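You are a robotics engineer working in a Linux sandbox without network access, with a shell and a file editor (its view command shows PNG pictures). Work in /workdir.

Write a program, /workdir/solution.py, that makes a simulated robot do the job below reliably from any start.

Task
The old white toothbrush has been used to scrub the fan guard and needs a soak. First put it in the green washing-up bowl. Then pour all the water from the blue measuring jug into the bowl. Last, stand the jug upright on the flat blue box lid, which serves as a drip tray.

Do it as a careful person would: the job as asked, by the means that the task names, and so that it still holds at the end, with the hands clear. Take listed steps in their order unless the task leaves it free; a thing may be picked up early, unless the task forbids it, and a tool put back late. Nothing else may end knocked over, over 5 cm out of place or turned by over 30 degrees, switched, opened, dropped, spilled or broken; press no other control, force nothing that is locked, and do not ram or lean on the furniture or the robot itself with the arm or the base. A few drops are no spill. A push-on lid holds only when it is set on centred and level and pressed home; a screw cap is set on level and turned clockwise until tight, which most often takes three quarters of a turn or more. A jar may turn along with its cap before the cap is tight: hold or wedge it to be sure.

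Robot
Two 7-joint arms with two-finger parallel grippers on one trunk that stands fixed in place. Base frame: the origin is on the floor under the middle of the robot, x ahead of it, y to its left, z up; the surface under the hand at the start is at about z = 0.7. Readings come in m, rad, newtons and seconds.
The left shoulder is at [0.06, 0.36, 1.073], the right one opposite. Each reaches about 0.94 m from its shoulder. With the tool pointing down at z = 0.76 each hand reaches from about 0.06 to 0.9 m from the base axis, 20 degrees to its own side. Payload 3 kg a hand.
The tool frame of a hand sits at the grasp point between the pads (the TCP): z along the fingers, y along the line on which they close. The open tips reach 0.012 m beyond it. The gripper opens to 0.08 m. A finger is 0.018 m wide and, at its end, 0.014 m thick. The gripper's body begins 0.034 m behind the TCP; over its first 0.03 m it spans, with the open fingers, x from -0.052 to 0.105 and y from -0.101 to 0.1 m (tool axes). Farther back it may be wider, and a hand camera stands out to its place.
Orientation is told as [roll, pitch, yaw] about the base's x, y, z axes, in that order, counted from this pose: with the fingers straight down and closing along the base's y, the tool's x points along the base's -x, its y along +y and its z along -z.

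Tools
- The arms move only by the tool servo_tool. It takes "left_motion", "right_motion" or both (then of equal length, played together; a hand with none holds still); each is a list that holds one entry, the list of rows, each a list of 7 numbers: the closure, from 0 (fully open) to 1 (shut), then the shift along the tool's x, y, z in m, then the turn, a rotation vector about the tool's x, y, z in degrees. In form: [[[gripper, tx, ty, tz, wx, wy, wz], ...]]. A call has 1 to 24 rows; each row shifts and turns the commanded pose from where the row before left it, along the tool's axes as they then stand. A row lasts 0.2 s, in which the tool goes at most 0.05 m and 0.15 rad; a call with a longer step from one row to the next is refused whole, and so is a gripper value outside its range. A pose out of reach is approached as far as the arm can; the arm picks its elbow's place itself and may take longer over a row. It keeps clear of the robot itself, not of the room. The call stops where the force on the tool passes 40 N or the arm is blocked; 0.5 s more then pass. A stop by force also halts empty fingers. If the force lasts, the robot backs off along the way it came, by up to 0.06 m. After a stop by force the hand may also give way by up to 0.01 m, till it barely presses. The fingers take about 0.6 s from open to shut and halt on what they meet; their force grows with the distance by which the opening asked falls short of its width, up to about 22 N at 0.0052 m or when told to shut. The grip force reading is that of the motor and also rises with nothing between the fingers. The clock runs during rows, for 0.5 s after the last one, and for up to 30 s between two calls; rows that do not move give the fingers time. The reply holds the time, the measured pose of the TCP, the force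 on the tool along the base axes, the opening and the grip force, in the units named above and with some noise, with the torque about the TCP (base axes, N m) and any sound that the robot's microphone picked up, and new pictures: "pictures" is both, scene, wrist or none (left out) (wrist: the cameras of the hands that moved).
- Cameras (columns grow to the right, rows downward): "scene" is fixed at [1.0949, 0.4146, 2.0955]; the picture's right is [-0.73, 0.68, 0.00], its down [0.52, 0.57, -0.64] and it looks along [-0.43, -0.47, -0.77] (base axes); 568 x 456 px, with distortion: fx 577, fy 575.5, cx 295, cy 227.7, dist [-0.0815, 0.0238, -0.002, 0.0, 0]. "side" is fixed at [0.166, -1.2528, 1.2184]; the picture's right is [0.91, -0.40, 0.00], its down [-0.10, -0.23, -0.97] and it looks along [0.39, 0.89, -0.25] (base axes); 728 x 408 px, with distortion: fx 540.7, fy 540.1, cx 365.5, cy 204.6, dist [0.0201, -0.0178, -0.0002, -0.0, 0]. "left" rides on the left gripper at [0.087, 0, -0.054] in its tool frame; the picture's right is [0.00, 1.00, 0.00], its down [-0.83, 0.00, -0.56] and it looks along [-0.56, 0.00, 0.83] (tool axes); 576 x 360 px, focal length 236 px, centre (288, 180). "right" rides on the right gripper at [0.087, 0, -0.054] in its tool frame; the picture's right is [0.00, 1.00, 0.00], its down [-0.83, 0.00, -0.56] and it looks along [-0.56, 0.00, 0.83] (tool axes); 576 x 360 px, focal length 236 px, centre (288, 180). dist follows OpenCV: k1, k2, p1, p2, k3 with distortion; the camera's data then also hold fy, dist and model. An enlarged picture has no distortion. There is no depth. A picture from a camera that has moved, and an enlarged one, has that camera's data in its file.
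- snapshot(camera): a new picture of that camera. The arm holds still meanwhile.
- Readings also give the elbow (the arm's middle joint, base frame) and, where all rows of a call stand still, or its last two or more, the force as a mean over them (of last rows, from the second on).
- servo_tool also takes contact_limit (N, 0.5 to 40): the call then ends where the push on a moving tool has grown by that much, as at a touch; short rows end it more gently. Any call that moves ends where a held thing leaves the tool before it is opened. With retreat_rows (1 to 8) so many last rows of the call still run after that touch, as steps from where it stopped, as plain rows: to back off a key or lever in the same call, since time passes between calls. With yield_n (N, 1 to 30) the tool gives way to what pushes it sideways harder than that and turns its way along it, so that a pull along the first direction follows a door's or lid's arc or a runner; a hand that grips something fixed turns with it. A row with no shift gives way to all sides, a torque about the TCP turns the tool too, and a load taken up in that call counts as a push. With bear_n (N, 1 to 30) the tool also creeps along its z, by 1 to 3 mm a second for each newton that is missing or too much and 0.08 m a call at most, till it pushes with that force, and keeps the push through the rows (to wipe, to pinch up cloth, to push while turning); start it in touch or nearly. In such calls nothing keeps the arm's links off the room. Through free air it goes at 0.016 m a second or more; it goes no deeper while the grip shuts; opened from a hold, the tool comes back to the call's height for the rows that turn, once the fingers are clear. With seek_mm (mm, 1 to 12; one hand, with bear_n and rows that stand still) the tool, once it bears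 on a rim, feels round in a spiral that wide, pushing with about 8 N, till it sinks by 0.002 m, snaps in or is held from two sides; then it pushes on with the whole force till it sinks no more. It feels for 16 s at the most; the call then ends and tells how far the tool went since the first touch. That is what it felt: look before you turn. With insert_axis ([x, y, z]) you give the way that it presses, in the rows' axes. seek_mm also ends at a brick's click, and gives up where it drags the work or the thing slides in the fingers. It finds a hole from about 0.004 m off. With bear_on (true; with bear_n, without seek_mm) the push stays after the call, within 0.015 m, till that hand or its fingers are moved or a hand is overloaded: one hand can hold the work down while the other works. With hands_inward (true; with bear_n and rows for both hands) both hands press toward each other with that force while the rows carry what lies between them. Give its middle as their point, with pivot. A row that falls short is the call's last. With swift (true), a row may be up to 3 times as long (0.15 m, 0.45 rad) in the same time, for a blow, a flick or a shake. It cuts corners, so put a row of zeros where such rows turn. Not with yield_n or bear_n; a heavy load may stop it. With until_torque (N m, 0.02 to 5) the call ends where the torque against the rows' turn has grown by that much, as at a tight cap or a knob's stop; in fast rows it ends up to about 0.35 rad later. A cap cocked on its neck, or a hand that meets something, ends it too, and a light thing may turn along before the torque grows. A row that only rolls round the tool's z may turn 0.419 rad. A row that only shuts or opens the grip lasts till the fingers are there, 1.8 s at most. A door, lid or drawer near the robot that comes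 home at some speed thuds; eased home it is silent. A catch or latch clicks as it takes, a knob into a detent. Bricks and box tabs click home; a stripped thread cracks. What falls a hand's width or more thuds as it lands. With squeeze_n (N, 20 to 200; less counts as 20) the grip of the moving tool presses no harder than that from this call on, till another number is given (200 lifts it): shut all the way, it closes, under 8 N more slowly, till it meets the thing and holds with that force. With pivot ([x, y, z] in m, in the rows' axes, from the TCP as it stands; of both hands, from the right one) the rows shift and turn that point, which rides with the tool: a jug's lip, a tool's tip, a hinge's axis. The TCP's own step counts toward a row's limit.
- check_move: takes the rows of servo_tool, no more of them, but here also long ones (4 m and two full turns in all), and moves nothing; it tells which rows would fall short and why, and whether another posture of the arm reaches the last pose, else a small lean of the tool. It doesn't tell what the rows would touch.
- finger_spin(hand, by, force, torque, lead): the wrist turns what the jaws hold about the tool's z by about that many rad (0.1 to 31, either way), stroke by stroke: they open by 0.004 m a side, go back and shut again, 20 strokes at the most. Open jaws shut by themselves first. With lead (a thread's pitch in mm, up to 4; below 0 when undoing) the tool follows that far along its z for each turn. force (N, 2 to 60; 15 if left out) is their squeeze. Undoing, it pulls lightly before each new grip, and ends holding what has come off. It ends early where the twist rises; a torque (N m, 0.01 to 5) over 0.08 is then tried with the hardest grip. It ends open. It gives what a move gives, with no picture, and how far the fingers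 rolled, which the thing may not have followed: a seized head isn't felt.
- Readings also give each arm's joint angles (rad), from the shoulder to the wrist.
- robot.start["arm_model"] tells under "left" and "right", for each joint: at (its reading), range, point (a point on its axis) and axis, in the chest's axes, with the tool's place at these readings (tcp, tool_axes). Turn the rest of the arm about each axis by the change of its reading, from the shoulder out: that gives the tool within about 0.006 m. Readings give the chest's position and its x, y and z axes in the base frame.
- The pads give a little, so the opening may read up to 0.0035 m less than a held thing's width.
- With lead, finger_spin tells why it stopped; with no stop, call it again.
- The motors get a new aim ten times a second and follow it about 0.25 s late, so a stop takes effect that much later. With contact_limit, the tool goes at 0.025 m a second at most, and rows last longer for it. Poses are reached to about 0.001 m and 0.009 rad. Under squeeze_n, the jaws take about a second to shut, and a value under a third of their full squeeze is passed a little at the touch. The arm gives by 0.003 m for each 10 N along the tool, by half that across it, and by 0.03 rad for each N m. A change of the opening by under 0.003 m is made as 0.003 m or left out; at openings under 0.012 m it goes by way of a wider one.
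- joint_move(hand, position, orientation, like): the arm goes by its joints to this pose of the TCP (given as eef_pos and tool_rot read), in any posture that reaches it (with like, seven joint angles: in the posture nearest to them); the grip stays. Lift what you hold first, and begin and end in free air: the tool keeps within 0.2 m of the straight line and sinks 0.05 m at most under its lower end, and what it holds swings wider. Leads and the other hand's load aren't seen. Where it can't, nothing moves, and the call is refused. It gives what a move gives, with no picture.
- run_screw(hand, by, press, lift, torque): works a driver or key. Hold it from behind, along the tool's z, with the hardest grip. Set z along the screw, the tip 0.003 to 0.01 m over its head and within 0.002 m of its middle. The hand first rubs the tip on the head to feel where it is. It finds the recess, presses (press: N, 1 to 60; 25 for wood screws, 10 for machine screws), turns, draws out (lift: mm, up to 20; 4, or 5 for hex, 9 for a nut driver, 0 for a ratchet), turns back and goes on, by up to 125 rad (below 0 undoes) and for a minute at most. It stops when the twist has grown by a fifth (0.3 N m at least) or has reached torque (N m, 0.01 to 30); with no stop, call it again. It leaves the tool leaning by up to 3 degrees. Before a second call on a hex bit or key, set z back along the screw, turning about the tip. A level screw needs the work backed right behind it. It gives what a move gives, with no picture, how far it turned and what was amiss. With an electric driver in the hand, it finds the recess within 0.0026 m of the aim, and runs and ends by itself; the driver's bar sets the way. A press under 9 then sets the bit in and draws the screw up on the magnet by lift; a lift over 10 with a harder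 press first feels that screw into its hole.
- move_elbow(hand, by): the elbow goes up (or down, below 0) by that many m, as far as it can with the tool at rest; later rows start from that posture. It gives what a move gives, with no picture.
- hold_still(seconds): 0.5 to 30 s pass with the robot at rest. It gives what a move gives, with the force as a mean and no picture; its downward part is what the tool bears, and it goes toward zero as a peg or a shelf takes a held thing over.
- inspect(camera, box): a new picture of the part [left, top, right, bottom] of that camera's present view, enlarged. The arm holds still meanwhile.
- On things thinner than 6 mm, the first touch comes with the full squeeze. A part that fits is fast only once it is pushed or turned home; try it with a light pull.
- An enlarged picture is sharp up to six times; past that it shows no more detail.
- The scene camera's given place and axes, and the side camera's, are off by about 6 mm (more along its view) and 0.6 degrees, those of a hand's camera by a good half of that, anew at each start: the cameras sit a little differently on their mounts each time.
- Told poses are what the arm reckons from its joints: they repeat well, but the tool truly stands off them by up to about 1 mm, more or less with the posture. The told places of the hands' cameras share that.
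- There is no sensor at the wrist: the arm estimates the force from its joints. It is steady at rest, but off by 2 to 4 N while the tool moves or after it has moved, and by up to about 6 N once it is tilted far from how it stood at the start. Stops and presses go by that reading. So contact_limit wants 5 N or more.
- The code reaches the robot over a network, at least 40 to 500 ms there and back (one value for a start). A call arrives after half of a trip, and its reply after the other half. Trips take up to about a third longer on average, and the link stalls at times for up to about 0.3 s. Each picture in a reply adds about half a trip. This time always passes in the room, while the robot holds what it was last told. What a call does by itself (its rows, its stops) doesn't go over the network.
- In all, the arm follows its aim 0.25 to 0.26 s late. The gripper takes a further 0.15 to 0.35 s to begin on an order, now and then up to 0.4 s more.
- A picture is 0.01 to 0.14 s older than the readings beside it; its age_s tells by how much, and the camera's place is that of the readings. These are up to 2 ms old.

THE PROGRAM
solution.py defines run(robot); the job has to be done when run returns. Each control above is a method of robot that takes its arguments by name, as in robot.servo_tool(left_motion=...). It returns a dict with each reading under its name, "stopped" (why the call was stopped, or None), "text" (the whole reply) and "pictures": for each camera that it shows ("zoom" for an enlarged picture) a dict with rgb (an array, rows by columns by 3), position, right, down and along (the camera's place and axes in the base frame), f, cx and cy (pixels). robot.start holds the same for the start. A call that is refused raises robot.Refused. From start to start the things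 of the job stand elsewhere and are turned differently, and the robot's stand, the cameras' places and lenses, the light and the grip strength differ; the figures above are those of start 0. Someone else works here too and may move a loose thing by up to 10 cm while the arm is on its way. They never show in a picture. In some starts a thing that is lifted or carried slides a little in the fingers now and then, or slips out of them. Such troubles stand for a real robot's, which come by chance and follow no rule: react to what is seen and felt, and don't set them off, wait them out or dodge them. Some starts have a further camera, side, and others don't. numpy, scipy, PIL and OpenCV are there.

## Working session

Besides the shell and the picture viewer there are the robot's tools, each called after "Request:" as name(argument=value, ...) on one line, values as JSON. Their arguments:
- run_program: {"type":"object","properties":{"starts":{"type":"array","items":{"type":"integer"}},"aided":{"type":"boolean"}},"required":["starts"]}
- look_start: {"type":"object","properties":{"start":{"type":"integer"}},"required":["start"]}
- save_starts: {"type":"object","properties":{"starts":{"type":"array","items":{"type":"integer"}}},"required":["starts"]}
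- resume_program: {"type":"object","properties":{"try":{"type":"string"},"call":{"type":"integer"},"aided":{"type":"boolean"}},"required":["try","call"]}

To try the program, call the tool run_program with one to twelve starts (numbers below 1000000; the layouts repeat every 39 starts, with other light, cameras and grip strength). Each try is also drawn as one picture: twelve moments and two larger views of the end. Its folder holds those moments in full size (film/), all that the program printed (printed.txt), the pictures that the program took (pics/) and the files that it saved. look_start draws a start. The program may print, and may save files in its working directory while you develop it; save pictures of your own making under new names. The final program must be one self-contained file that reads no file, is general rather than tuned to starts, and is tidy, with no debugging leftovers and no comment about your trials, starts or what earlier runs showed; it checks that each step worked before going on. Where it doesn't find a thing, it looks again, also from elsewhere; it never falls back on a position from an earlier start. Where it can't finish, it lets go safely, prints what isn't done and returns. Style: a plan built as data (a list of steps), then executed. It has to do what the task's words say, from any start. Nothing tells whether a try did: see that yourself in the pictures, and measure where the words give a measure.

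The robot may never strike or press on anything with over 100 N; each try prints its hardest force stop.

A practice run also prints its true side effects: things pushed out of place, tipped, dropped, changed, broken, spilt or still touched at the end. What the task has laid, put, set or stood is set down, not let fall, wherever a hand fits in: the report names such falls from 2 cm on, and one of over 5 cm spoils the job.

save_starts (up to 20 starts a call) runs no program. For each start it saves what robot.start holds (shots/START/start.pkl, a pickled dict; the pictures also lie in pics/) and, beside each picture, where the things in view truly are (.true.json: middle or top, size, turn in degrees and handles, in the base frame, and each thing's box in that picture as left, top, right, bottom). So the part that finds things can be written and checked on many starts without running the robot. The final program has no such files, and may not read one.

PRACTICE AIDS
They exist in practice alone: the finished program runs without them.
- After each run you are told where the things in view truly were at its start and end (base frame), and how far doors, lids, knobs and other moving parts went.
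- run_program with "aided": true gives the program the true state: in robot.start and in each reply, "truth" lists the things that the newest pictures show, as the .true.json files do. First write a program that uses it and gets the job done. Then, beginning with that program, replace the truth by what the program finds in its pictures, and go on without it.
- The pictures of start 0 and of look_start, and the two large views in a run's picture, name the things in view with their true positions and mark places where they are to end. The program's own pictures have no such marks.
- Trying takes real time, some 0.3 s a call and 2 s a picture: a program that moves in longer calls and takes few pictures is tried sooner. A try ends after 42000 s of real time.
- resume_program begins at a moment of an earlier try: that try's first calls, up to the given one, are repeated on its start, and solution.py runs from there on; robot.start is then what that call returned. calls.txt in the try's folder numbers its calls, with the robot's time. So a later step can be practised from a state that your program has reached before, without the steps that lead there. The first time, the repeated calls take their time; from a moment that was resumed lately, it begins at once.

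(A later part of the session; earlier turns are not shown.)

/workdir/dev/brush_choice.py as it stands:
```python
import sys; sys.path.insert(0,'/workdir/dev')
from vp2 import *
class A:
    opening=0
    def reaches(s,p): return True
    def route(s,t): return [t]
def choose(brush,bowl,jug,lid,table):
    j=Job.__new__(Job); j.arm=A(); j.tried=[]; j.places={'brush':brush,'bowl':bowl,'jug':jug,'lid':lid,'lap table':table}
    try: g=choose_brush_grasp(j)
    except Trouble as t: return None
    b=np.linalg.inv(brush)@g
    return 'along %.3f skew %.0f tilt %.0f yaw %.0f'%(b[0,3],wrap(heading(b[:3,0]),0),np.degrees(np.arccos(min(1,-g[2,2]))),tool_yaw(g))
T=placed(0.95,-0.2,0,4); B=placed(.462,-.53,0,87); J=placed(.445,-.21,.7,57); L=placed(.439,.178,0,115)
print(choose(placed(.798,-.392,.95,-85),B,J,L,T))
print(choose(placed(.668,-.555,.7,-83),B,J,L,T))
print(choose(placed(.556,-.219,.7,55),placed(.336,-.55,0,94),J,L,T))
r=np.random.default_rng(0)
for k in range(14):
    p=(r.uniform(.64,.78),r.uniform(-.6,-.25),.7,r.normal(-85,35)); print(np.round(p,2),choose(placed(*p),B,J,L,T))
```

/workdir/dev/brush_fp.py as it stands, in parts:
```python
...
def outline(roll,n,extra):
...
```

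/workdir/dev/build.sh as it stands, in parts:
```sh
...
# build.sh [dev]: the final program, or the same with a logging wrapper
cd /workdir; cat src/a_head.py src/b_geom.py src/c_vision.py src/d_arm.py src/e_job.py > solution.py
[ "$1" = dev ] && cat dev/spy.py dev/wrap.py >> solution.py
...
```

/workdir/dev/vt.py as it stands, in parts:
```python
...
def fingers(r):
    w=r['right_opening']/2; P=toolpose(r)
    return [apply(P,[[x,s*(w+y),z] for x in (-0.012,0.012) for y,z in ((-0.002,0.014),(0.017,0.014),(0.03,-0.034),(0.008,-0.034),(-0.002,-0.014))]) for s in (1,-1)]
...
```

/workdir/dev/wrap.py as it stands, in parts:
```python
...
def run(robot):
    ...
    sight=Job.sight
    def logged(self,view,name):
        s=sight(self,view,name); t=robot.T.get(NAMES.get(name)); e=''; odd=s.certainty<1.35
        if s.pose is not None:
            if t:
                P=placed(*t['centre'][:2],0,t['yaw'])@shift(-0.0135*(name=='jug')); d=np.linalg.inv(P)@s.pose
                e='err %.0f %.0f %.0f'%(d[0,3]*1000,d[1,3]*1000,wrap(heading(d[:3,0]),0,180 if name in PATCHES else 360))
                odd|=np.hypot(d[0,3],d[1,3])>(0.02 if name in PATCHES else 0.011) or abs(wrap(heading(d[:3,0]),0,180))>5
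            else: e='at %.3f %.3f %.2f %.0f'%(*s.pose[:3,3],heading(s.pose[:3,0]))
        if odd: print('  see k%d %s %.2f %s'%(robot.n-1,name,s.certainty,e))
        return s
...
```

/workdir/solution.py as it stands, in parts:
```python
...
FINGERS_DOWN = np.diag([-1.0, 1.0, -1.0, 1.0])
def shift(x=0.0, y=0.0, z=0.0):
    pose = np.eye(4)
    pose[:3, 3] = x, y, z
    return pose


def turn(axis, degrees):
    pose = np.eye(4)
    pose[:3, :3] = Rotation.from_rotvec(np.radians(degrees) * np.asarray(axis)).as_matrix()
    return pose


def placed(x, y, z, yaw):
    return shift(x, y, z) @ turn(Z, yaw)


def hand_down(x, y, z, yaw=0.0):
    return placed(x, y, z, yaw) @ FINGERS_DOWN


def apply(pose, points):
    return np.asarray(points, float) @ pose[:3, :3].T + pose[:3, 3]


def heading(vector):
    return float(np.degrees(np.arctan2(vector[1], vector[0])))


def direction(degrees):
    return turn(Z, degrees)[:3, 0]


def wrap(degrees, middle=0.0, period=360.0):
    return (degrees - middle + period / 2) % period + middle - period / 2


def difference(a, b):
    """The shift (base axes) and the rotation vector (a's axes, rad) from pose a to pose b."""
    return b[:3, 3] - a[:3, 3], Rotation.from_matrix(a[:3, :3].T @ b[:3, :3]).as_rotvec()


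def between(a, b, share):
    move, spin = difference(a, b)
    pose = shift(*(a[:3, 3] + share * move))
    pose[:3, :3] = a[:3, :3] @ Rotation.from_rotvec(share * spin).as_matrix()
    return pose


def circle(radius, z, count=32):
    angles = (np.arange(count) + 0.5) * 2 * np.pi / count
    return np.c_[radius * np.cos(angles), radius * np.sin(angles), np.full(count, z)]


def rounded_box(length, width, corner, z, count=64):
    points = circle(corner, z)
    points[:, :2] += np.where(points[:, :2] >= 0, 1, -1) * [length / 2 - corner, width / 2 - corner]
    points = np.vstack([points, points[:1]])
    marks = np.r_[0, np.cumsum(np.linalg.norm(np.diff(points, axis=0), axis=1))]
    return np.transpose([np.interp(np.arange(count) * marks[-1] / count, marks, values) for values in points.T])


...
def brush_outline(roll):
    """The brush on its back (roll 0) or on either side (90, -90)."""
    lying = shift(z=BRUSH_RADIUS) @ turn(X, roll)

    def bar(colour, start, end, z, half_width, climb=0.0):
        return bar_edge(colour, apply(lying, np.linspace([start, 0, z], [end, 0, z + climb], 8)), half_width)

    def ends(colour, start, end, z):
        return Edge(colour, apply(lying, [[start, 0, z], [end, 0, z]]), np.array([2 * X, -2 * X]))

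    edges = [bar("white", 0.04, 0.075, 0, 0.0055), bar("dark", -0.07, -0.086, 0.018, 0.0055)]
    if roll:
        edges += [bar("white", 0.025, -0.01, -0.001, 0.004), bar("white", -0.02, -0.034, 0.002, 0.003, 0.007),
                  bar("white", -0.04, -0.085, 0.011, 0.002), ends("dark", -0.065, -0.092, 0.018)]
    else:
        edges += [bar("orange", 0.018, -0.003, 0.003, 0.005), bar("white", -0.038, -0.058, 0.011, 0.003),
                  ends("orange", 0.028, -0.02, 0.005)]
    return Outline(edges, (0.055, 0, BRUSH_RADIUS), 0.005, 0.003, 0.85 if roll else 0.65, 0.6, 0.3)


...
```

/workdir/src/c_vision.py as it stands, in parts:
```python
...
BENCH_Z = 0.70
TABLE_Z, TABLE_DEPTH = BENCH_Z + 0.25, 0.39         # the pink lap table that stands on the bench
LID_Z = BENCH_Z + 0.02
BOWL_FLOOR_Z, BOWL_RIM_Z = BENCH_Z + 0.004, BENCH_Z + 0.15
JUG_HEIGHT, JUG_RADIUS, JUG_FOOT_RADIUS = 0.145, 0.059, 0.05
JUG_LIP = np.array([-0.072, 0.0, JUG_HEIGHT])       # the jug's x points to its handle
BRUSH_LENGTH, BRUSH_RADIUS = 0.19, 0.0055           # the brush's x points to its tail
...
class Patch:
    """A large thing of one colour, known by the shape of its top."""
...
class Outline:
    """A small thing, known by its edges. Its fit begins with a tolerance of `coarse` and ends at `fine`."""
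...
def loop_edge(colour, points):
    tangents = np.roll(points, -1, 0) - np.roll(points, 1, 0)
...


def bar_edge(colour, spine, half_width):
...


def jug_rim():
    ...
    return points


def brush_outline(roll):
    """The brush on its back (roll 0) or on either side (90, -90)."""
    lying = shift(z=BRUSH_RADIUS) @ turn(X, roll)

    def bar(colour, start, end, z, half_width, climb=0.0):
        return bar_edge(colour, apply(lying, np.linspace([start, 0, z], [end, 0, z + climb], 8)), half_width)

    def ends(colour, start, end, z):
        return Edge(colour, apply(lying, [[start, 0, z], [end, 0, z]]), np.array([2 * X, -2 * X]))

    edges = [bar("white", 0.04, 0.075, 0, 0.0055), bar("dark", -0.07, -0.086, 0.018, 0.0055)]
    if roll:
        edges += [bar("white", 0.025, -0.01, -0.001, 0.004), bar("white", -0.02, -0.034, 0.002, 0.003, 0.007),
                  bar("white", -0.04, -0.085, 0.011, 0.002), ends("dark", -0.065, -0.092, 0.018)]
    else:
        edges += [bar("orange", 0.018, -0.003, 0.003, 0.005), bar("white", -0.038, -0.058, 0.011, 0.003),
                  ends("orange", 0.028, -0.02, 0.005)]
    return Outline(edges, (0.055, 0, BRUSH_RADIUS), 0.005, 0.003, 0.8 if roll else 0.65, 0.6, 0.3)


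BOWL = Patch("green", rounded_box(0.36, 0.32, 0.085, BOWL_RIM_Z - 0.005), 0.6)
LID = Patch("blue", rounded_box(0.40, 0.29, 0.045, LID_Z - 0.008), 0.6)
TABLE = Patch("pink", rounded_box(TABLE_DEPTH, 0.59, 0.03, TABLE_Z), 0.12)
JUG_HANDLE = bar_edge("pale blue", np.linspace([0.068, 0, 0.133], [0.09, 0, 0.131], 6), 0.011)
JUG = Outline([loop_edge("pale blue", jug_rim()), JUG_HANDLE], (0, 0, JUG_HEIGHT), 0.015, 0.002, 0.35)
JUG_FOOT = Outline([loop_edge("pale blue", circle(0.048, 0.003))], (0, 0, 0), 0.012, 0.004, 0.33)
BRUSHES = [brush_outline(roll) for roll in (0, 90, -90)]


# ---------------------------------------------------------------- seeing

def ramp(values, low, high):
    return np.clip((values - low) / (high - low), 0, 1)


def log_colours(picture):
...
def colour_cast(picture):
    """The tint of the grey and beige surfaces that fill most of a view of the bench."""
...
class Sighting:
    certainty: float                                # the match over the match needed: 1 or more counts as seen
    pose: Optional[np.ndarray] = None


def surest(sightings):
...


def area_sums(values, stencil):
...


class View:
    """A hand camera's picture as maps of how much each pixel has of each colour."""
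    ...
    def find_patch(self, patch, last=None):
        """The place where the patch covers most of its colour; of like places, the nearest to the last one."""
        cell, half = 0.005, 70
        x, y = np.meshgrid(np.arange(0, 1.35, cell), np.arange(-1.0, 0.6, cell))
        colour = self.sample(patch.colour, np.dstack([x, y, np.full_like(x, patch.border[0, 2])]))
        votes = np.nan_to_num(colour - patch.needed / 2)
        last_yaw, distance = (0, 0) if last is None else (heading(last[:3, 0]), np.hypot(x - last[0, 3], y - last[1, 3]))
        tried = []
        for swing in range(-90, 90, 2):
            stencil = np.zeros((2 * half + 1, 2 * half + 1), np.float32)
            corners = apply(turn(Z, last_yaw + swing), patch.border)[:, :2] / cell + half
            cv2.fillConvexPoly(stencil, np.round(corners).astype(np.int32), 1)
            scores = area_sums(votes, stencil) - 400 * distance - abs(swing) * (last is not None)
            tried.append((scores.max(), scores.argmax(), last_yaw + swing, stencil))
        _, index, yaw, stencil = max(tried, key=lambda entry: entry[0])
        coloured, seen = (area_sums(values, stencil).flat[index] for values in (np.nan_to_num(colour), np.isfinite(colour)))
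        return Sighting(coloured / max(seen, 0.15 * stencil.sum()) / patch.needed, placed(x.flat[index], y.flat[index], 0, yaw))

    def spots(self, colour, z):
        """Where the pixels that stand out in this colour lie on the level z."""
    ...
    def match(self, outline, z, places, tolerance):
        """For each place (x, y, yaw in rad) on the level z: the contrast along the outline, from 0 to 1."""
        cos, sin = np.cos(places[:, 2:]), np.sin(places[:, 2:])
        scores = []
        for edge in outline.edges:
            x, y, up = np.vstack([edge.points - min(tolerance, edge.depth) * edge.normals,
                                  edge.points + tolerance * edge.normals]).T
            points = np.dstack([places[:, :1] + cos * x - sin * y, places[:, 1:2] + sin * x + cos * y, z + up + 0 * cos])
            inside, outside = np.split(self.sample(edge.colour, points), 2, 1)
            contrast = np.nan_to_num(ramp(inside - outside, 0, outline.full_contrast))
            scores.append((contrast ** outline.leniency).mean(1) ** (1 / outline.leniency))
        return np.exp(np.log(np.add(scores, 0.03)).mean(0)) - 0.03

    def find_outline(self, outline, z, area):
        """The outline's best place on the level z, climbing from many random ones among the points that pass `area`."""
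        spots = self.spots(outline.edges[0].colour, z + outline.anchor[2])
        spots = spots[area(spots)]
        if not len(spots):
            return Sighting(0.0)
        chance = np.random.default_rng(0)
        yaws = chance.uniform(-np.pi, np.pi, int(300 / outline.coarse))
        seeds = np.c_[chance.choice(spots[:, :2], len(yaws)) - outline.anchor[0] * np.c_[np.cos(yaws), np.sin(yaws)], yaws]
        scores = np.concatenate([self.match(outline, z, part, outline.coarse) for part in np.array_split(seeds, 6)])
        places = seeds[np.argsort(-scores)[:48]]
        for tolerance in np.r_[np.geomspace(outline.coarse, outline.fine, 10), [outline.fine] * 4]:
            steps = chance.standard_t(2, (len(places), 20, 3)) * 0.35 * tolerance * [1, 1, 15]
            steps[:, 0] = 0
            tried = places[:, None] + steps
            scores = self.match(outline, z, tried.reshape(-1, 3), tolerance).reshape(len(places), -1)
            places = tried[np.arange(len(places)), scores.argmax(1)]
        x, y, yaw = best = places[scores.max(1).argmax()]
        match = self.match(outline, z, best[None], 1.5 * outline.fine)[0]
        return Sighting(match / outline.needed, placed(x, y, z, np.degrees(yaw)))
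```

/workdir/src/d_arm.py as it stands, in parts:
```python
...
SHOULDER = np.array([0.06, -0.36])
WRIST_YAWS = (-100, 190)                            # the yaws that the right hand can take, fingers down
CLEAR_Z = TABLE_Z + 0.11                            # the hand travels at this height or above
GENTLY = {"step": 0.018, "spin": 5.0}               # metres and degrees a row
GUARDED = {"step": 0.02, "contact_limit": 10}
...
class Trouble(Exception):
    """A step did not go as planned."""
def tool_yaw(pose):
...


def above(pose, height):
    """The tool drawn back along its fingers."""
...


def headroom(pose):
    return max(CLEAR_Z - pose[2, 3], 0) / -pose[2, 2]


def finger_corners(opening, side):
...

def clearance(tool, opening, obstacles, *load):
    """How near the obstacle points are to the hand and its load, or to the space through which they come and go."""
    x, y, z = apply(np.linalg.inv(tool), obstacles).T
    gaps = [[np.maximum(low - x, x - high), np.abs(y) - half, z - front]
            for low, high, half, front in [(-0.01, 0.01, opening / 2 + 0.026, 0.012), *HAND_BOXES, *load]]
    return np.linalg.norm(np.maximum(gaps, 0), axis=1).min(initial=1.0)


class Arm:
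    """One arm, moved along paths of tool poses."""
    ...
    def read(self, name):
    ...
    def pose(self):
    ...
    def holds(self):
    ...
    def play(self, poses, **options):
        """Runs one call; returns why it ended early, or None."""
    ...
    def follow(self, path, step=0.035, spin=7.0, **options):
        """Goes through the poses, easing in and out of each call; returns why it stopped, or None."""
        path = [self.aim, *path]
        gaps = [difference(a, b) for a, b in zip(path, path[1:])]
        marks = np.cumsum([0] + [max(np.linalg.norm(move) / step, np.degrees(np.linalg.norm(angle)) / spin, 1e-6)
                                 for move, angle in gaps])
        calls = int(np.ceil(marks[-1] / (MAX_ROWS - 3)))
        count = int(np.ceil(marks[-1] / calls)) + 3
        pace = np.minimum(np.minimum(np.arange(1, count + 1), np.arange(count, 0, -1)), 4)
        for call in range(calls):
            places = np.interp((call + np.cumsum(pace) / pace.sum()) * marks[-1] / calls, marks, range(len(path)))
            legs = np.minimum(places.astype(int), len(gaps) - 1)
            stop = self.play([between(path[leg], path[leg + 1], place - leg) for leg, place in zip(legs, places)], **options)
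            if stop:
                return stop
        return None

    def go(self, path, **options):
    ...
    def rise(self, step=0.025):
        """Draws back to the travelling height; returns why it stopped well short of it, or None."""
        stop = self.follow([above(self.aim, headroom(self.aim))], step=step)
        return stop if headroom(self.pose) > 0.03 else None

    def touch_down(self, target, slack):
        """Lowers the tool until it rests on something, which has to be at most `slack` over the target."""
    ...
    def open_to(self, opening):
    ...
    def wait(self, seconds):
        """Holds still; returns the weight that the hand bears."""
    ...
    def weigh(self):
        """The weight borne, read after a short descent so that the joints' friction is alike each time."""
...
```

Request:
resume_program(try="025_start69", call=25, aided=true)

```text
start 69: the program ran to its end; ended at 508 s after 135 calls; force stops 0; side effects: none; picture: runs/026_start69/film.png
truly, at the start (base frame, m): old toothbrush middle [0.798, -0.441, 0.963], turned -85.0 degrees; washing up bowl middle [0.47, -0.63, 0.775], turned -90.0 degrees; measuring jug middle [0.374, -0.326, 0.772], turned -102.0 degrees; box lid middle [0.392, 0.148, 0.712], turned 91.0 degrees; fifth rim clip of the small front guard middle [0.755, 0.096, 0.779], turned to 70.0 degrees (shut 0.0, open 70.0)
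truly, at the end (base frame, m): old toothbrush middle [0.442, -0.619, 0.71], turned -73.0 degrees; washing up bowl middle [0.47, -0.63, 0.775], turned -90.0 degrees; measuring jug middle [0.383, 0.138, 0.792], turned -125.0 degrees; box lid middle [0.392, 0.148, 0.712], turned 91.0 degrees
truly, parts that move: fifth rim clip of the small front guard turns from 0 (shut) to 70 (open) degrees: 70 at the start, 70 to 70 on the way, 70 at the end; motor shaft turns from 0 (shut) to 360 (open) degrees: 0 at the start, 0 to 0 on the way, 0 at the end; right leg of the lap table turns from 0 (shut) to 97 (open) degrees: -0 at the start, -0 to -0 on the way, -0 at the end; left leg of the lap table turns from 0 (shut) to 97 (open) degrees: -0 at the start, -0 to -0 on the way, -0 at the end; first rim clip of the small front guard turns from 0 (shut) to 70 (open) degrees: 70 at the start, 70 to 70 on the way, 70 at the end; fourth rim clip of the small front guard turns from 0 (shut) to 70 (open) degrees: 70 at the start, 70 to 70 on the way, 70 at the end
  see k3 brush 1.03 err -3 -12 0
  see k4 brush 0.89 err 3 -13 -1
  see k5 brush 0.71 err 126 146 173
  see k6 brush 0.80 err -13 -12 1
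  see k7 brush 1.11 err 3 -14 -0
  see k8 brush 0.99 err -7 -13 0
  see k9 brush 0.97 err -8 -5 1
  see k11 brush 1.03 err 8 -11 0
  MOVED pickupbrush servo_tool 170.7 old toothbrush [0.641, -0.322, 0.821] -53.0 -> [0.677, -0.283, 0.721] -62.0 36 hand [0.6176, -0.3345, 0.9307]
  STOP pickupbrush 170.7 stopped in row 15 (right hand): the held thing left the tool; the commanded pose is now the measured [0.6176, -0.3345, 0.9307]
Setback while trying to pick up the toothbrush: stopped in row 15 (right hand): the held thing left the tool; the commanded pose is now the measured one
  MOVED pickupbrush servo_tool 173.1 old toothbrush [0.677, -0.283, 0.721] -62.0 -> [0.695, -0.275, 0.706] -59.0 90 hand [0.5915, -0.3341, 1.0598]
  see k12 brush 1.09 err -4 -13 -1
  see k13 brush 1.13 err 4 -13 -0
  see k14 brush 1.07 err -5 -14 -1
  see k15 brush 0.98 err -5 -15 -2
  see k16 brush 0.99 err 6 -15 -2
  see k17 brush 1.08 err -16 -13 1
  see k18 brush 1.06 err -3 -8 0
  see k20 brush 1.04 err 9 -11 -0
  MOVED pickupbrush servo_tool 267.7 old toothbrush [0.643, -0.268, 0.82] -39.0 -> [0.659, -0.222, 0.71] -47.0 86 hand [0.6465, -0.2921, 0.8803]
  STOP pickupbrush 267.7 stopped in row 9 (right hand): the held thing left the tool; the commanded pose is now the measured  [0.6465, -0.2921, 0.8803]
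Setback while trying to pick up the toothbrush: stopped in row 9 (right hand): the held thing left the tool; the commanded pose is now the measured one
  see k21 brush 1.11 err -3 8 0
  see k22 brush 1.11 err 6 7 0
  see k23 brush 0.78 err 325 62 -178
  see k24 brush 0.96 err -1 5 -2
  see k25 brush 0.94 err 8 4 0
  see k26 brush 1.02 err -14 3 -2
  see k27 brush 0.73 err 206 79 176
  see k29 brush 1.11 err 5 7 0
Done: the toothbrush soaks in the bowl and the jug stands on the lid.
  t-0 take(y127,l11) t-0 take(y139,l21) t-0 take(y132,l20) o9.4 t+6 take(y18,l0,p30) o4.3 w5.5 w0.7 t+1
```

Request:
resume_program(try="025_start72", call=25, aided=true)

```text
start 72: the program ran to its end; ended at 815 s after 214 calls; force stops 0; side effects: none; picture: runs/027_start72/film.png
truly, at the start (base frame, m): old toothbrush middle [0.798, -0.441, 0.963], turned -85.0 degrees; washing up bowl middle [0.47, -0.63, 0.775], turned -90.0 degrees; measuring jug middle [0.404, -0.338, 0.772], turned -78.0 degrees; box lid middle [0.464, 0.111, 0.712], turned -102.0 degrees
truly, at the end (base frame, m): old toothbrush middle [0.463, -0.64, 0.71], turned -56.0 degrees; washing up bowl middle [0.469, -0.632, 0.775], turned -91.0 degrees; measuring jug middle [0.451, 0.099, 0.792], turned -124.0 degrees; box lid middle [0.464, 0.111, 0.712], turned -102.0 degrees; fifth rim clip of the small front guard middle [0.755, 0.096, 0.779], turned to 70.0 degrees (shut 0.0, open 70.0)
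truly, parts that move: motor shaft turns from 0 (shut) to 360 (open) degrees: 0 at the start, 0 to 0 on the way, 0 at the end; right leg of the lap table turns from 0 (shut) to 97 (open) degrees: -0 at the start, -0 to -0 on the way, -0 at the end; fourth rim clip of the large front guard turns from 0 (shut) to 70 (open) degrees: 70 at the start, 70 to 70 on the way, 70 at the end; left leg of the lap table turns from 0 (shut) to 97 (open) degrees: -0 at the start, -0 to -0 on the way, -0 at the end; fifth rim clip of the small front guard turns from 0 (shut) to 70 (open) degrees: 70 at the start, 70 to 70 on the way, 70 at the end; first rim clip of the small front guard turns from 0 (shut) to 70 (open) degrees: 70 at the start, 70 to 70 on the way, 70 at the end; fourth rim clip of the small front guard turns from 0 (shut) to 70 (open) degrees: 70 at the start, 70 to 70 on the way, 70 at the end
1 0
  see k21 brush 1.09 err 3 -6 0
  see k22 brush 1.08 err 5 -11 -0
  see k23 brush 0.78 err 7 -12 -1
  see k24 brush 1.17 err 3 -7 0
  see k25 brush 0.89 err -1 -11 -1
  see k26 brush 0.96 err 1 -17 -1
  see k27 brush 0.97 err -8 -5 2
Setback while trying to pick up the toothbrush: the brush is not where it seemed to be
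  see k28 brush 1.00 err 11 -11 1
  see k29 brush 0.88 err -9 -4 1
  see k30 brush 0.91 err 3 -11 0
  see k31 brush 1.05 err -1 -11 0
  see k32 brush 1.12 err 6 -7 0
  see k33 brush 0.96 err 3 -12 -1
  see k34 brush 0.77 err -86 76 -100
  see k36 brush 0.93 err 9 -9 0
  see k37 brush 0.89 err -3 -10 2
  see k38 brush 0.73 err -8 -4 1
  see k39 brush 1.10 err 5 -11 -0
  see k40 brush 0.84 err 7 -14 -1
  see k41 brush 1.12 err 5 -7 1
  see k42 brush 1.11 err 4 -12 -1
  see k43 brush 0.88 err -6 -17 -1
  see k44 brush 0.94 err -6 -6 2
  see k45 brush 0.69 err -91 96 38
  see k46 brush 1.15 err 6 -7 1
  see k47 brush 1.17 err 7 -12 -0
  see k48 brush 1.08 err 5 -13 -0
  see k49 brush 1.18 err 3 -7 0
  see k50 brush 0.86 err 0 -12 -1
  see k51 brush 1.01 err -7 -16 -1
  see k52 brush 1.03 err 8 -8 0
  STOP pickupbrush 494.9 stopped in row 22 (right hand): the arm was blocked (hand on something outside); the commanded pose  [0.7239, -0.3326, 0.7334]
  STOP pickupbrush 496.9 stopped in row 6 (right hand): the arm was blocked (hand on something outside); the commanded pose i [0.7299, -0.331, 0.7299]
  STOP pickupbrush 498.9 stopped in row 6 (right hand): the arm was blocked (hand on something outside); the commanded pose i [0.7351, -0.3295, 0.7265]
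  STOP pickupbrush 500.7 stopped in row 5 (right hand): the arm was blocked (hand on something outside); the commanded pose i [0.737, -0.328, 0.7253]
Setback while trying to pick up the toothbrush: something is in the hand's way
  see k53 brush 0.95 err 11 -12 1
  see k54 brush 1.14 err 6 -7 0
  see k55 brush 1.12 err 4 -12 -1
  see k56 brush 0.96 err 1 -13 -0
  see k57 brush 1.04 err -6 -6 1
  see k58 brush 0.75 err 25 -12 171
  see k59 brush 0.90 err -3 -17 -1
  see k61 brush 0.94 err 6 -10 -1
  see k62 brush 0.97 err 9 -12 1
  see k63 brush 1.08 err 4 -7 0
  see k64 brush 1.13 err 3 -12 -0
  see k65 brush 1.09 err 6 -13 0
  see k66 brush 0.57 err -159 31 -14
  see k67 brush 0.76 err 25 -12 171
  see k68 brush 1.05 err -8 -17 -1
  see k69 brush 1.08 err 5 -10 -0
Done: the toothbrush soaks in the bowl and the jug stands on the lid.
  t+9 t-1 take(y10,l30) o9.4 t+4 take(y42,l0,p30) o4.4 w8.0 w3.2 t-0
```

```bash
cd /workdir && sed -i 's/0.85 if roll else 0.65/0.8 if roll else 0.65/' src/c_vision.py && python - <<'E'
import glob,re
o=[]
for f in sorted(glob.glob('runs/0*/printed.txt')):
    w=[float(x) for x in re.findall(r' w(-?\d+\.\d)',open(f).read())]
    if len(w)>=2: o.append((round(w[0]-w[1],1),f.split('/')[1],w))
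for x in sorted(o): print(x)
E
pip list 2>/dev/null | grep -i -E "flake|lint|ruff|black"; awk 'length>120' src/*.py | wc -l; awk 'length>130' src/*.py
```

```text
(2.8, '021_start75', [4.0, 1.2])
(3.2, '021_start76', [6.6, 3.4])
(3.8, '021_start74', [6.2, 2.4])
(3.9, '020_start69', [5.0, 1.1])
(4.3, '020_start68', [6.7, 2.4])
(4.4, '021_start77', [6.2, 1.8])
(4.5, '020_start65', [4.3, -0.2])
(4.7, '020_start58', [5.9, 1.2])
(4.8, '026_start69', [5.5, 0.7])
(4.8, '027_start72', [8.0, 3.2])
(5.4, '021_start69', [5.6, 0.2])
(5.8, '020_start57', [6.1, 0.3])
(5.8, '021_start63', [7.2, 1.4])
(5.9, '021_start62', [3.8, -2.1])
(6.0, '020_start56', [8.6, 2.6])
(6.2, '021_start72', [9.1, 2.9])
(6.6, '020_start70', [6.4, -0.2])
(6.8, '020_start64', [6.8, -0.0])
(6.8, '020_start71', [7.4, 0.6])
(7.2, '020_start66', [8.0, 0.8])
(7.9, '021_start73', [8.5, 0.6])
14
                                for inset, z in [(0, BOWL_RIM_Z), (0.04, BOWL_RIM_Z), (0.07, BENCH_Z + 0.075), (0.09, BENCH_Z + 0.02)]]),
        return surest(view.find_outline(outline, z, area) for outline in (BRUSHES if name == "brush" else [JUG]) for z, area in areas)
        points = np.vstack([apply(self.places[other], OBSTACLES[other]) for other in OBSTACLES if other in self.places and other != name])
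    lip = job.places["bowl"][:3, 3] + (BOWL_RIM_Z + 0.035 + foot_under_lip) * Z + np.interp(tilt, [0, 45], [0.07, 0]) * direction(POUR_HEADING)
```

```bash
cd /workdir && python - <<'E'
def sub(p,*pairs):
    s=open(p).read()
    for a,b in pairs:
        assert s.count(a)==1,(p,a); s=s.replace(a,b)
    open(p,'w').write(s)
sub('src/c_vision.py',
('''        last_yaw, distance = (0, 0) if last is None else (heading(last[:3, 0]), np.hypot(x - last[0, 3], y - last[1, 3]))
''','''        last_yaw, distance = 0, 0
        if last is not None:
            last_yaw, distance = heading(last[:3, 0]), np.hypot(x - last[0, 3], y - last[1, 3])
'''),
('''        coloured, seen = (area_sums(values, stencil).flat[index] for values in (np.nan_to_num(colour), np.isfinite(colour)))
        return Sighting(coloured / max(seen, 0.15 * stencil.sum()) / patch.needed, placed(x.flat[index], y.flat[index], 0, yaw))
''','''        coloured = area_sums(np.nan_to_num(colour), stencil).flat[index]
        in_view = max(area_sums(np.isfinite(colour), stencil).flat[index], 0.15 * stencil.sum())
        return Sighting(coloured / in_view / patch.needed, placed(x.flat[index], y.flat[index], 0, yaw))
'''),
('''        cos, sin = np.cos(places[:, 2:]), np.sin(places[:, 2:])
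''','''        east, north, yaw = places.T[..., None]
        cos, sin = np.cos(yaw), np.sin(yaw)
'''.replace('east, north','place_x, place_y')),
('''            points = np.dstack([places[:, :1] + cos * x - sin * y, places[:, 1:2] + sin * x + cos * y, z + up + 0 * cos])
''','''            points = np.dstack(np.broadcast_arrays(place_x + cos * x - sin * y, place_y + sin * x + cos * y, z + up))
'''),
('''        """The outline's best place on the level z, climbing from many random ones among the points that pass `area`."""
''','''        """The outline's best place on the level z, climbing from many random ones within the area."""
'''),
('''        seeds = np.c_[chance.choice(spots[:, :2], len(yaws)) - outline.anchor[0] * np.c_[np.cos(yaws), np.sin(yaws)], yaws]
''','''        to_anchor = outline.anchor[0] * np.c_[np.cos(yaws), np.sin(yaws)]
        seeds = np.c_[chance.choice(spots[:, :2], len(yaws)) - to_anchor, yaws]
'''),
('''    return Outline(edges, (0.055, 0, BRUSH_RADIUS), 0.005, 0.003, 0.8 if roll else 0.65, 0.6, 0.3)
''','''    return Outline(edges, (0.055, 0, BRUSH_RADIUS), coarse=0.005, fine=0.003, needed=0.8 if roll else 0.65,
                   full_contrast=0.6, leniency=0.3)
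'''),
('''BOWL = Patch("green", rounded_box(0.36, 0.32, 0.085, BOWL_RIM_Z - 0.005), 0.6)
LID = Patch("blue", rounded_box(0.40, 0.29, 0.045, LID_Z - 0.008), 0.6)
TABLE = Patch("pink", rounded_box(TABLE_DEPTH, 0.59, 0.03, TABLE_Z), 0.12)
JUG_HANDLE = bar_edge("pale blue", np.linspace([0.068, 0, 0.133], [0.09, 0, 0.131], 6), 0.011)
JUG = Outline([loop_edge("pale blue", jug_rim()), JUG_HANDLE], (0, 0, JUG_HEIGHT), 0.015, 0.002, 0.35)
JUG_FOOT = Outline([loop_edge("pale blue", circle(0.048, 0.003))], (0, 0, 0), 0.012, 0.004, 0.33)
BRUSHES = [brush_outline(roll) for roll in (0, 90, -90)]
''','''def bowl_wall(inset, z, count=128):
    return rounded_box(0.36 - inset, 0.32 - inset, 0.085 - inset / 3, z, count)


PATCHES = {"bowl": Patch("green", bowl_wall(0, BOWL_RIM_Z - 0.005, 64), needed=0.6),
           "lid": Patch("blue", rounded_box(0.40, 0.29, 0.045, LID_Z - 0.008), needed=0.6),
           "lap table": Patch("pink", rounded_box(TABLE_DEPTH, 0.59, 0.03, TABLE_Z), needed=0.12)}
JUG_HANDLE = bar_edge("pale blue", np.linspace([0.068, 0, 0.133], [0.09, 0, 0.131], 6), 0.011)
JUG = Outline([loop_edge("pale blue", jug_rim()), JUG_HANDLE], (0, 0, JUG_HEIGHT),
              coarse=0.015, fine=0.002, needed=0.35)
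JUG_FOOT = Outline([loop_edge("pale blue", circle(0.048, 0.003))], (0, 0, 0), coarse=0.012, fine=0.004, needed=0.33)
OUTLINES = {"jug": [JUG], "brush": [brush_outline(roll) for roll in (0, 90, -90)]}
# Points that the hand keeps clear of, in each thing's own frame.
OBSTACLES = {"bowl": np.vstack([bowl_wall(0, BOWL_RIM_Z), bowl_wall(0.04, BOWL_RIM_Z),
                                bowl_wall(0.07, BENCH_Z + 0.075), bowl_wall(0.09, BENCH_Z + 0.02)]),
             "lid": rounded_box(0.40, 0.29, 0.045, LID_Z, 128),
             "lap table": rounded_box(TABLE_DEPTH + 0.02, 0.63, 0.03, TABLE_Z, 192),
             "jug": np.vstack([jug_rim(), JUG_HANDLE.points, circle(JUG_FOOT_RADIUS, 0.02)])}
# Hulls round the jug's body and handle, which block the camera's view while the hand holds it.
JUG_HULLS = [np.vstack([circle(JUG_RADIUS, -0.015), jug_rim() * [1.08, 1.08, 1.03]]),
             np.array(list(product((0.05, 0.102), (-0.016, 0.016), (0.02, 0.14))))]
'''),
('''    certainty: float                                # the match over the match needed: 1 or more counts as seen
''','''    certainty: float                                # the match over the match needed
'''),
('''# ---------------------------------------------------------------- seeing

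''','''# ---------------------------------------------------------------- seeing

SEEN, SURE = 1.0, 1.3                               # certainties: enough to act on, and enough to end a search


'''))
sub('src/d_arm.py',
('''def headroom(pose):
    return max(CLEAR_Z - pose[2, 3], 0) / -pose[2, 2]
''','''def raised(pose):
    """The tool at the travelling height: drawn back along its fingers if they point down, else lifted straight."""
    way = -pose[:3, 2] if pose[2, 2] < -0.7 else Z
    return shift(*way * max(CLEAR_Z - pose[2, 3], 0) / way[2]) @ pose
'''),
('''    """How near the obstacle points are to the hand and its load, or to the space through which they come and go."""''',
 '''    """How near the obstacle points are to the boxes of the hand and its load, or to the space behind these."""'''),
('''        stop = self.follow([above(self.aim, headroom(self.aim))], step=step)
        return stop if headroom(self.pose) > 0.03 else None''','''        stop = self.follow([raised(self.aim)], step=step)
        return stop if self.pose[2, 3] < CLEAR_Z - 0.03 else None'''),
('''            stop = self.play([between(path[leg], path[leg + 1], place - leg) for leg, place in zip(legs, places)], **options)
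''','''            poses = [between(path[leg], path[leg + 1], place - leg) for leg, place in zip(legs, places)]
            stop = self.play(poses, **options)
'''))
E
cat > src/e_job.py <<'E'
# ---------------------------------------------------------------- finding and reaching the things

BENCH_VIEWS = [hand_down(0.42, -0.32, 1.22), hand_down(0.5, -0.45, 1.15, 90), hand_down(0.5, -0.1, 1.2),
               hand_down(0.5, -0.2, 1.15, -80)]
TABLE_VIEWS = [hand_down(0.66, -0.45, 1.2), hand_down(0.66, -0.52, 1.12, 90), hand_down(0.62, -0.25, 1.2),
               *BENCH_VIEWS]


def around(pose, radius):
    return lambda points: np.linalg.norm(points[:, :2] - pose[:2, 3], axis=1) < radius


class Job:
    """The robot, and what it has seen and done so far."""

    def __init__(self, robot):
        self.robot = robot
        self.arm, self.spare_arm = Arm(robot, "right"), Arm(robot, "left")
        self.cast = None
        self.places = {}                            # the latest pose of each thing, by name
        self.blocked = []                           # grasps that the hand did not get down to
        self.taken_at = None                        # the tool's pose when it took what it holds
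        self.jug_hold = None                        # the tool's pose in the frame of the jug that it holds
        self.full_weight = None

    def holds_jug(self):
        return self.jug_hold is not None and self.arm.holds()

    def pace(self):
        return GENTLY if self.holds_jug() else {}

    def look(self):
        picture = self.robot.snapshot(camera=self.arm.side)["pictures"][self.arm.side]
        if self.cast is None:
            self.cast = colour_cast(picture)
        hidden = [apply(self.arm.pose, finger_corners(self.arm.read("opening"), side)) for side in (1, -1)]
        if self.holds_jug():
            hidden += [apply(self.arm.pose @ np.linalg.inv(self.jug_hold), hull) for hull in JUG_HULLS]
        return View(picture, self.cast, hidden)

    def behind_table_edge(self, points):
        return apply(np.linalg.inv(self.places["lap table"]), points)[..., 0] + TABLE_DEPTH / 2

    def on_bench(self, points):
        return (np.abs(points[:, :2] - [0.6, -0.2]) < [0.45, 0.7]).all(1) & (self.behind_table_edge(points) < 0.06)

    def on_table_front(self, points):
        return around(self.places["lap table"], 0.4)(points) & (np.abs(self.behind_table_edge(points) - 0.05) < 0.08)

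    def sight(self, view, name, last=None):
        """The best sighting of a thing in a view: near its last place if that is given, else wherever it may be."""
        if name in PATCHES:
            return view.find_patch(PATCHES[name], last)
        if last is not None:
            areas = [(last[2, 3], around(last, 0.2))]
        elif name == "brush":
            areas = [(BENCH_Z, self.on_bench), (TABLE_Z, self.on_table_front)]
        else:
            areas = [(BENCH_Z, self.on_bench)]
        return surest(view.find_outline(outline, z, area) for outline in OUTLINES[name] for z, area in areas)

    def search(self, name):
        """Looks from one viewpoint after another until sure where the thing is."""
        best = Sighting(0.0)
        for viewpoint in TABLE_VIEWS if name in ("brush", "lap table") else BENCH_VIEWS:
            if viewpoint is not self.arm.aim:
                self.arm.follow(self.arm.route(viewpoint), **self.pace())
            best = surest([best, self.sight(self.look(), name)])
            if best.certainty > SURE:
                break
        if best.certainty < SEEN:
            raise Trouble(f"the {name} is not to be seen")
        self.places[name] = best.pose

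    def still_there(self, name):
        """Tells whether a thing is about where it was, and notes where it is now, searching for it if need be."""
        last = self.places[name]
        sighting = self.sight(self.look(), name, last)
        if sighting.certainty < SEEN:
            self.arm.rise()
            self.search(name)
            return False
        self.places[name] = sighting.pose
        move, spin = difference(last, sighting.pose)
        if np.linalg.norm(move) < 0.025 and np.degrees(np.linalg.norm(spin)) < 12:
            return True
        self.arm.rise()
        return False

    def home_in(self, name, choose, closer=None):
        """Comes over the tool pose that `choose` picks at a thing, and returns that pose.

        It looks from the travelling height, then from `closer` over the pose if that is
        given, and begins anew if the thing is not where it was.
        """
        for _ in range(3):
            offset = np.linalg.inv(self.places[name]) @ choose(self)
            self.arm.go(self.arm.route(raised(self.places[name] @ offset)), **self.pace())
            in_place = self.still_there(name)
            if in_place and closer:
                self.arm.go([above(self.places[name] @ offset, closer)], **GUARDED)
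                in_place = self.still_there(name)
            if in_place:
                return self.places[name] @ offset
        raise Trouble(f"the {name} is not where it seemed to be")

    def obstacles(self, name):
        """Points on the other known things that stand higher than this one's foot."""
        others = [other for other in OBSTACLES if other in self.places and other != name]
        points = np.vstack([apply(self.places[other], OBSTACLES[other]) for other in others])
        return points[points[:, 2] > self.places[name][2, 3] + 0.01]

    def times_blocked(self, grasp, within):
        return sum(np.degrees(np.linalg.norm(difference(grasp, other)[1])) < within for other in self.blocked)

    def take(self, least, most):
        """Shuts the fingers on something of that width and lifts it."""
        opening, self.taken_at = self.arm.opening, self.arm.aim
        self.arm.open_to(0)
        if not least < self.arm.read("opening") < most:
            self.arm.open_to(opening)
            raise Trouble("the fingers did not close on what they should")
        stop = self.arm.rise(step=0.008)
        if stop:
            raise Trouble(stop)


# ---------------------------------------------------------------- the steps

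PARKED = hand_down(0.35, 0.55, 1.2)
RELEASE_OPENING = 0.036
# Where the brush may be held: how far from its middle towards its tail, and the hand turned round or not.
BRUSH_HOLDS = [(0.028, 0), (0.0, 0), (0.055, 0), (0.0, 180), (-0.02, 180)]
JUG_PINCH_RADIUS, JUG_WALL_SLOPE = 0.056, 3.7
MOST_SLIDE = 0.045                                  # how far the jug can sink in the fingers and still be held
POUR_HEADING, POUR_TILT = 70, 110


def let_go(job):
    """Puts what the hand still holds back where it was taken, and draws the hand away."""
    if job.arm.holds():
        job.arm.go(job.arm.route(raised(job.taken_at)), **job.pace())
        job.arm.touch_down(job.taken_at, slack=MOST_SLIDE)
        job.arm.open_to(RELEASE_OPENING)
    job.arm.rise()


def holds_load(job):
    job.arm.wait(0.5)
    return job.arm.holds()


def park_spare_arm(job):
    job.spare_arm.go([PARKED])


def spare_arm_is_aside(job):
    return np.linalg.norm(job.spare_arm.pose[:3, 3] - PARKED[:3, 3]) < 0.05


def survey(job):
    for name in PATCHES:
        job.search(name)


def all_is_found(job):
    return all(name in job.places for name in PATCHES)


def choose_brush_grasp(job):
    """The plainest grasp across the brush's handle that has room and is in reach; sets the opening for it."""
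    brush, obstacles, options = job.places["brush"], job.obstacles("brush"), []
    skews, pitches, leans = (0, 20, -20, 40, -40, 55, -55), (0, 11, -11, 22, -22), (0, 4, 8, 11)
    for (along, flip), skew, pitch, lean in product(BRUSH_HOLDS, skews, pitches, leans):
        opening = 0.034 + abs(skew) * 0.0007
        yaw = heading(-brush[:3, 0]) + flip + skew
        grasp = shift(*apply(brush, along * X)) @ turn(Y, -lean) @ turn(Z, yaw) @ turn(Y, pitch) @ FINGERS_DOWN
        grasp[2, 3] += brush[2, 3] - min(apply(grasp, finger_corners(opening, side))[:, 2].min() for side in (1, -1))
        # The closing fingers swing the brush into line with the tool's x, so it needs room there.
        middle = along if flip else -along
        brush_box = (middle - BRUSH_LENGTH / 2, middle + BRUSH_LENGTH / 2, 0.008, 0.012)
        room = clearance(grasp, opening, obstacles, brush_box)
        cost = (abs(along - 0.028) * 40 + abs(skew) / 15 + abs(pitch) / 8 + lean / 20 + abs(tool_yaw(grasp) - 90) / 180
                + 200 * max(0.02 - room, 0) + 5 * job.times_blocked(grasp, within=17))
        if room > 0.005 and WRIST_YAWS[0] < tool_yaw(grasp) < WRIST_YAWS[1]:
            options.append((cost, opening, grasp))
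    for _, opening, grasp in sorted(options, key=lambda option: option[0])[:20]:
        farther = shift(x=0.008) @ grasp
        if job.arm.reaches([*job.arm.route(raised(farther)), farther]):
            job.arm.opening = opening
            return grasp
    raise Trouble("the hand can't get at the brush")


def pick_up_brush(job):
    let_go(job)
    job.search("brush")
    if job.places["brush"][2, 3] < TABLE_Z:         # down on the bench, the jug may be in the hand's way
        job.search("jug")
    grasp = job.home_in("brush", choose_brush_grasp)
    job.blocked.append(grasp)
    job.arm.touch_down(grasp, slack=0.008)
    job.blocked.pop()
    job.arm.go([above(job.arm.aim, 0.0015)])
    job.take(0.004, 0.025)


def choose_brush_place(job):
    """The hand on the bowl's floor, with the brush along the bowl and as central as the hand's camera allows."""
    bowl = job.places["bowl"]
    middle = apply(np.linalg.inv(job.taken_at), job.places["brush"][:3, 3])[0]
    yaw = wrap(heading(bowl[:3, 0]), 55, 180)
    return hand_down(*bowl[:2, 3], BOWL_FLOOR_Z + 0.012, yaw) @ shift(x=min(-middle, 0.01))


def lay_brush_in_bowl(job):
    target = job.home_in("bowl", choose_brush_place)
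    job.arm.touch_down(target, slack=0.02)
    job.arm.open_to(RELEASE_OPENING)
    job.arm.go([above(target, 0.22)], step=0.025)


def brush_is_in_bowl(job):
    view, floor = job.look(), around(job.places["bowl"], 0.14)
    return any(view.find_outline(outline, BOWL_FLOOR_Z, floor).certainty >= SEEN for outline in OUTLINES["brush"])


def choose_jug_grasp(job):
    """The pinch of the jug's wall beside its handle that has most room and is easiest on the arm."""
    job.arm.opening = 0.04
    obstacles, options = job.obstacles("jug"), []
    for from_handle, twist, depth in product((30, -30, 45, -45), (90, -90), (0.03, 0.025)):
        grasp = job.places["jug"] @ turn(Z, from_handle) @ hand_down(JUG_PINCH_RADIUS, 0, JUG_HEIGHT - depth, twist)
        room = clearance(grasp, job.arm.opening, obstacles)
        cramped = max(0.29 - np.linalg.norm(grasp[:2, 3] - SHOULDER), 0)
        cost = (abs(from_handle) - 1000 * depth + abs(tool_yaw(grasp) - 45) / 50 + 400 * max(0.03 - room, 0)
                + 100 * (room < 0.0035) + 1000 * cramped + 50 * job.times_blocked(grasp, within=6))
        if WRIST_YAWS[0] < tool_yaw(grasp) < WRIST_YAWS[1]:
            options.append((cost, grasp))
    return min(options, key=lambda option: option[0])[1]


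def pick_up_jug(job):
    let_go(job)
    job.search("jug")
    grasp = job.home_in("jug", choose_jug_grasp, closer=0.11)
    job.blocked.append(grasp)
    job.arm.go([above(grasp, 0.06), grasp], **GUARDED)
    job.blocked.pop()
    # The pads draw the sloping wall upright, so the jug hangs at that slant.
    hold = np.linalg.inv(job.places["jug"]) @ grasp
    tangent = np.cross(Z, hold[:3, 3]) / JUG_PINCH_RADIUS
    job.jug_hold = shift(*hold[:3, 3]) @ turn(tangent, JUG_WALL_SLOPE) @ shift(*-hold[:3, 3]) @ hold
    job.take(0.001, 0.009)


def pouring_pose(job, tilt=0):
    """The tool's pose with the jug tipped by that much: its lip low over the bowl's middle, its foot over the rim."""
    tipped = turn(Z, POUR_HEADING + 180) @ turn(Y, -tilt)
    foot_under_lip = max(-apply(tipped, -JUG_FOOT_RADIUS * X - JUG_LIP)[2], 0)
    ahead = np.interp(tilt, [0, 45], [0.07, 0]) * direction(POUR_HEADING)
    lip = job.places["bowl"][:3, 3] + ahead + (BOWL_RIM_Z + 0.035 + foot_under_lip) * Z
    # The jug tips in a plane between its lip and the pinch, so that its weight doesn't twist it in the fingers.
    return shift(*lip) @ tipped @ shift(*-JUG_LIP) @ turn(Z, -0.55 * heading(job.jug_hold[:3, 3])) @ job.jug_hold


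def make_room_to_swing(job):
    """Raises the jug clear of the bowl and draws it back from the lap table."""
    job.arm.rise(step=GENTLY["step"])
    lacking = job.behind_table_edge((job.arm.aim @ np.linalg.inv(job.jug_hold))[:3, 3]) + 0.22
    if lacking > 0:
        job.arm.go([shift(x=-lacking) @ job.arm.aim], **GENTLY)


def pour(job):
    """Tips the jug slowly past level, waits until its weight has stopped falling, and rights it."""
    arm = job.arm
    make_room_to_swing(job)
    job.home_in("bowl", pouring_pose)
    path = [pouring_pose(job, tilt) for tilt in range(0, POUR_TILT + 1, 5)]
    arm.go(path[:1], **GENTLY)
    if job.full_weight is None:
        job.full_weight = arm.weigh()
    try:
        arm.go(path, spin=2.5)
        weights = [arm.wait(1.5), arm.wait(1.5)]
        while weights[-2] - weights[-1] > 0.1:
            weights.append(arm.wait(1.5))
    finally:
        reached = np.argmin([np.linalg.norm(difference(arm.aim, pose)[1]) for pose in path])
        arm.follow(path[reached::-1], spin=6)


def jug_is_lighter(job):
    return job.holds_jug() and job.full_weight - job.arm.weigh() > 1.0


def choose_jug_place(job):
    yaw = np.clip(tool_yaw(job.arm.aim), -20, 100) - tool_yaw(job.jug_hold)
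    return placed(*job.places["lid"][:2, 3], LID_Z, yaw) @ job.jug_hold


def stand_jug_on_lid(job):
    make_room_to_swing(job)
    job.arm.touch_down(job.home_in("lid", choose_jug_place), slack=MOST_SLIDE)
    job.arm.open_to(RELEASE_OPENING)
    job.arm.rise()


def jug_is_on_lid(job):
    view = job.look()
    lid = job.sight(view, "lid", job.places["lid"]).pose
    foot = view.find_outline(JUG_FOOT, LID_Z, around(lid, 0.2))
    return foot.certainty >= SEEN and (np.abs(apply(np.linalg.inv(lid), foot.pose[:3, 3])[:2]) < [0.14, 0.09]).all()


# ---------------------------------------------------------------- the plan

@dataclass
class Step:
    name: str
    action: Callable
    check: Callable
    pick_up: Optional["Step"] = None                # the step to do again if the hand has lost its load


PICK_UP_BRUSH = Step("pick up the toothbrush", pick_up_brush, holds_load)
PICK_UP_JUG = Step("pick up the jug", pick_up_jug, holds_load)
PLAN = [
    Step("move the left arm aside", park_spare_arm, spare_arm_is_aside),
    Step("find the bowl, the lid and the lap table", survey, all_is_found),
    PICK_UP_BRUSH,
    Step("lay the toothbrush in the bowl", lay_brush_in_bowl, brush_is_in_bowl, PICK_UP_BRUSH),
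    PICK_UP_JUG,
    Step("pour the water into the bowl", pour, jug_is_lighter, PICK_UP_JUG),
    Step("stand the jug on the lid", stand_jug_on_lid, jug_is_on_lid, PICK_UP_JUG),
]
MAX_SETBACKS = 5                                    # for each step


def run(robot):
    job, todo, setbacks = Job(robot), list(PLAN), []
    while todo and setbacks.count(todo[0].name) < MAX_SETBACKS:
        step = todo[0]
        try:
            step.action(job)
            if not step.check(job):
                raise Trouble("the check afterwards failed")
            todo.pop(0)
        except (Trouble, robot.Refused) as trouble:
            print(f"Setback while trying to {step.name}: {trouble}")
            setbacks.append(step.name)
            job.arm.rise()
            if step.pick_up and not job.arm.holds():
                # Fetch the load again, unless it has come to rest where it belongs.
                todo[:1] = [] if step.check(job) else [step.pick_up, step]
    if not todo:
        print("Done: the toothbrush soaks in the bowl and the jug stands on the lid.")
        return
    try:
        let_go(job)
    except (Trouble, robot.Refused) as trouble:
        print(f"Could not put the load down, so the hand keeps hold of it: {trouble}")
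    print("Not done: " + "; ".join(step.name for step in todo) + ".")
E
sed -i 's/def logged(self,view,name):/def logged(self,view,name,last=None):/; s/s=sight(self,view,name);/s=sight(self,view,name,last);/' dev/wrap.py
dev/build.sh && awk 'length>120 {print FILENAME": "FNR": "length}' solution.py; python - <<'E'
import ast,re,builtins
s=open('/workdir/solution.py').read(); t=ast.parse(s)
defs=set()
for n in ast.walk(t):
    if isinstance(n,(ast.FunctionDef,ast.ClassDef)): defs.add(n.name)
    if isinstance(n,ast.Name) and isinstance(n.ctx,ast.Store): defs.add(n.id)
    if isinstance(n,ast.arg): defs.add(n.arg)
    if isinstance(n,ast.alias): defs.add(n.asname or n.name)
    if isinstance(n,ast.ExceptHandler): defs.add(n.name)
print('used once:',[d for d in defs if len(re.findall(r'\b'+re.escape(d)+r'\b',s))<2])
print('undefined:',{n.id for n in ast.walk(t) if isinstance(n,ast.Name) and n.id not in defs and not hasattr(builtins,n.id)})
E
python dev/brush_choice.py 2>&1 | tail -3; grep -n -B3 -A3 -- '^# ------' solution.py | head -80
```

```text
828 solution.py
used once: ['run']
undefined: set()
  File "<string>", line 648, in choose_brush_grasp
  File "<string>", line 578, in times_blocked
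AttributeError: 'Job' object has no attribute 'blocked'
12-import numpy as np
13-from scipy.spatial.transform import Rotation
14-
15:# ---------------------------------------------------------------- geometry
16-# A pose is a 4 x 4 matrix in the base frame. Angles are in degrees, lengths in metres.
17-
18-X, Y, Z = np.eye(3)
--
80-    return np.transpose([np.interp(np.arange(count) * marks[-1] / count, marks, values) for values in points.T])
81-
82-
83:# ---------------------------------------------------------------- the things
84-
85-BENCH_Z = 0.70
86-TABLE_Z, TABLE_DEPTH = BENCH_Z + 0.25, 0.39         # the pink lap table that stands on the bench
--
181-             np.array(list(product((0.05, 0.102), (-0.016, 0.016), (0.02, 0.14))))]
182-
183-
184:# ---------------------------------------------------------------- seeing
185-
186-SEEN, SURE = 1.0, 1.3                               # certainties: enough to act on, and enough to end a search
187-
--
317-        return Sighting(match / outline.needed, placed(x, y, z, np.degrees(yaw)))
318-
319-
320:# ---------------------------------------------------------------- motion
321-
322-MAX_ROWS = 24
323-FULL_OPENING = 0.08
--
462-        return self.wait(1.0)
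463-
464-
465:# ---------------------------------------------------------------- finding and reaching the things
466-
467-BENCH_VIEWS = [hand_down(0.42, -0.32, 1.22), hand_down(0.5, -0.45, 1.15, 90), hand_down(0.5, -0.1, 1.2),
468-               hand_down(0.5, -0.2, 1.15, -80)]
--
589-            raise Trouble(stop)
590-
591-
592:# ---------------------------------------------------------------- the steps
593-
594-PARKED = hand_down(0.35, 0.55, 1.2)
595-RELEASE_OPENING = 0.036
--
778-    return foot.certainty >= SEEN and (np.abs(apply(np.linalg.inv(lid), foot.pose[:3, 3])[:2]) < [0.14, 0.09]).all()
779-
780-
781:# ---------------------------------------------------------------- the plan
782-
783-@dataclass
784-class Step:
```

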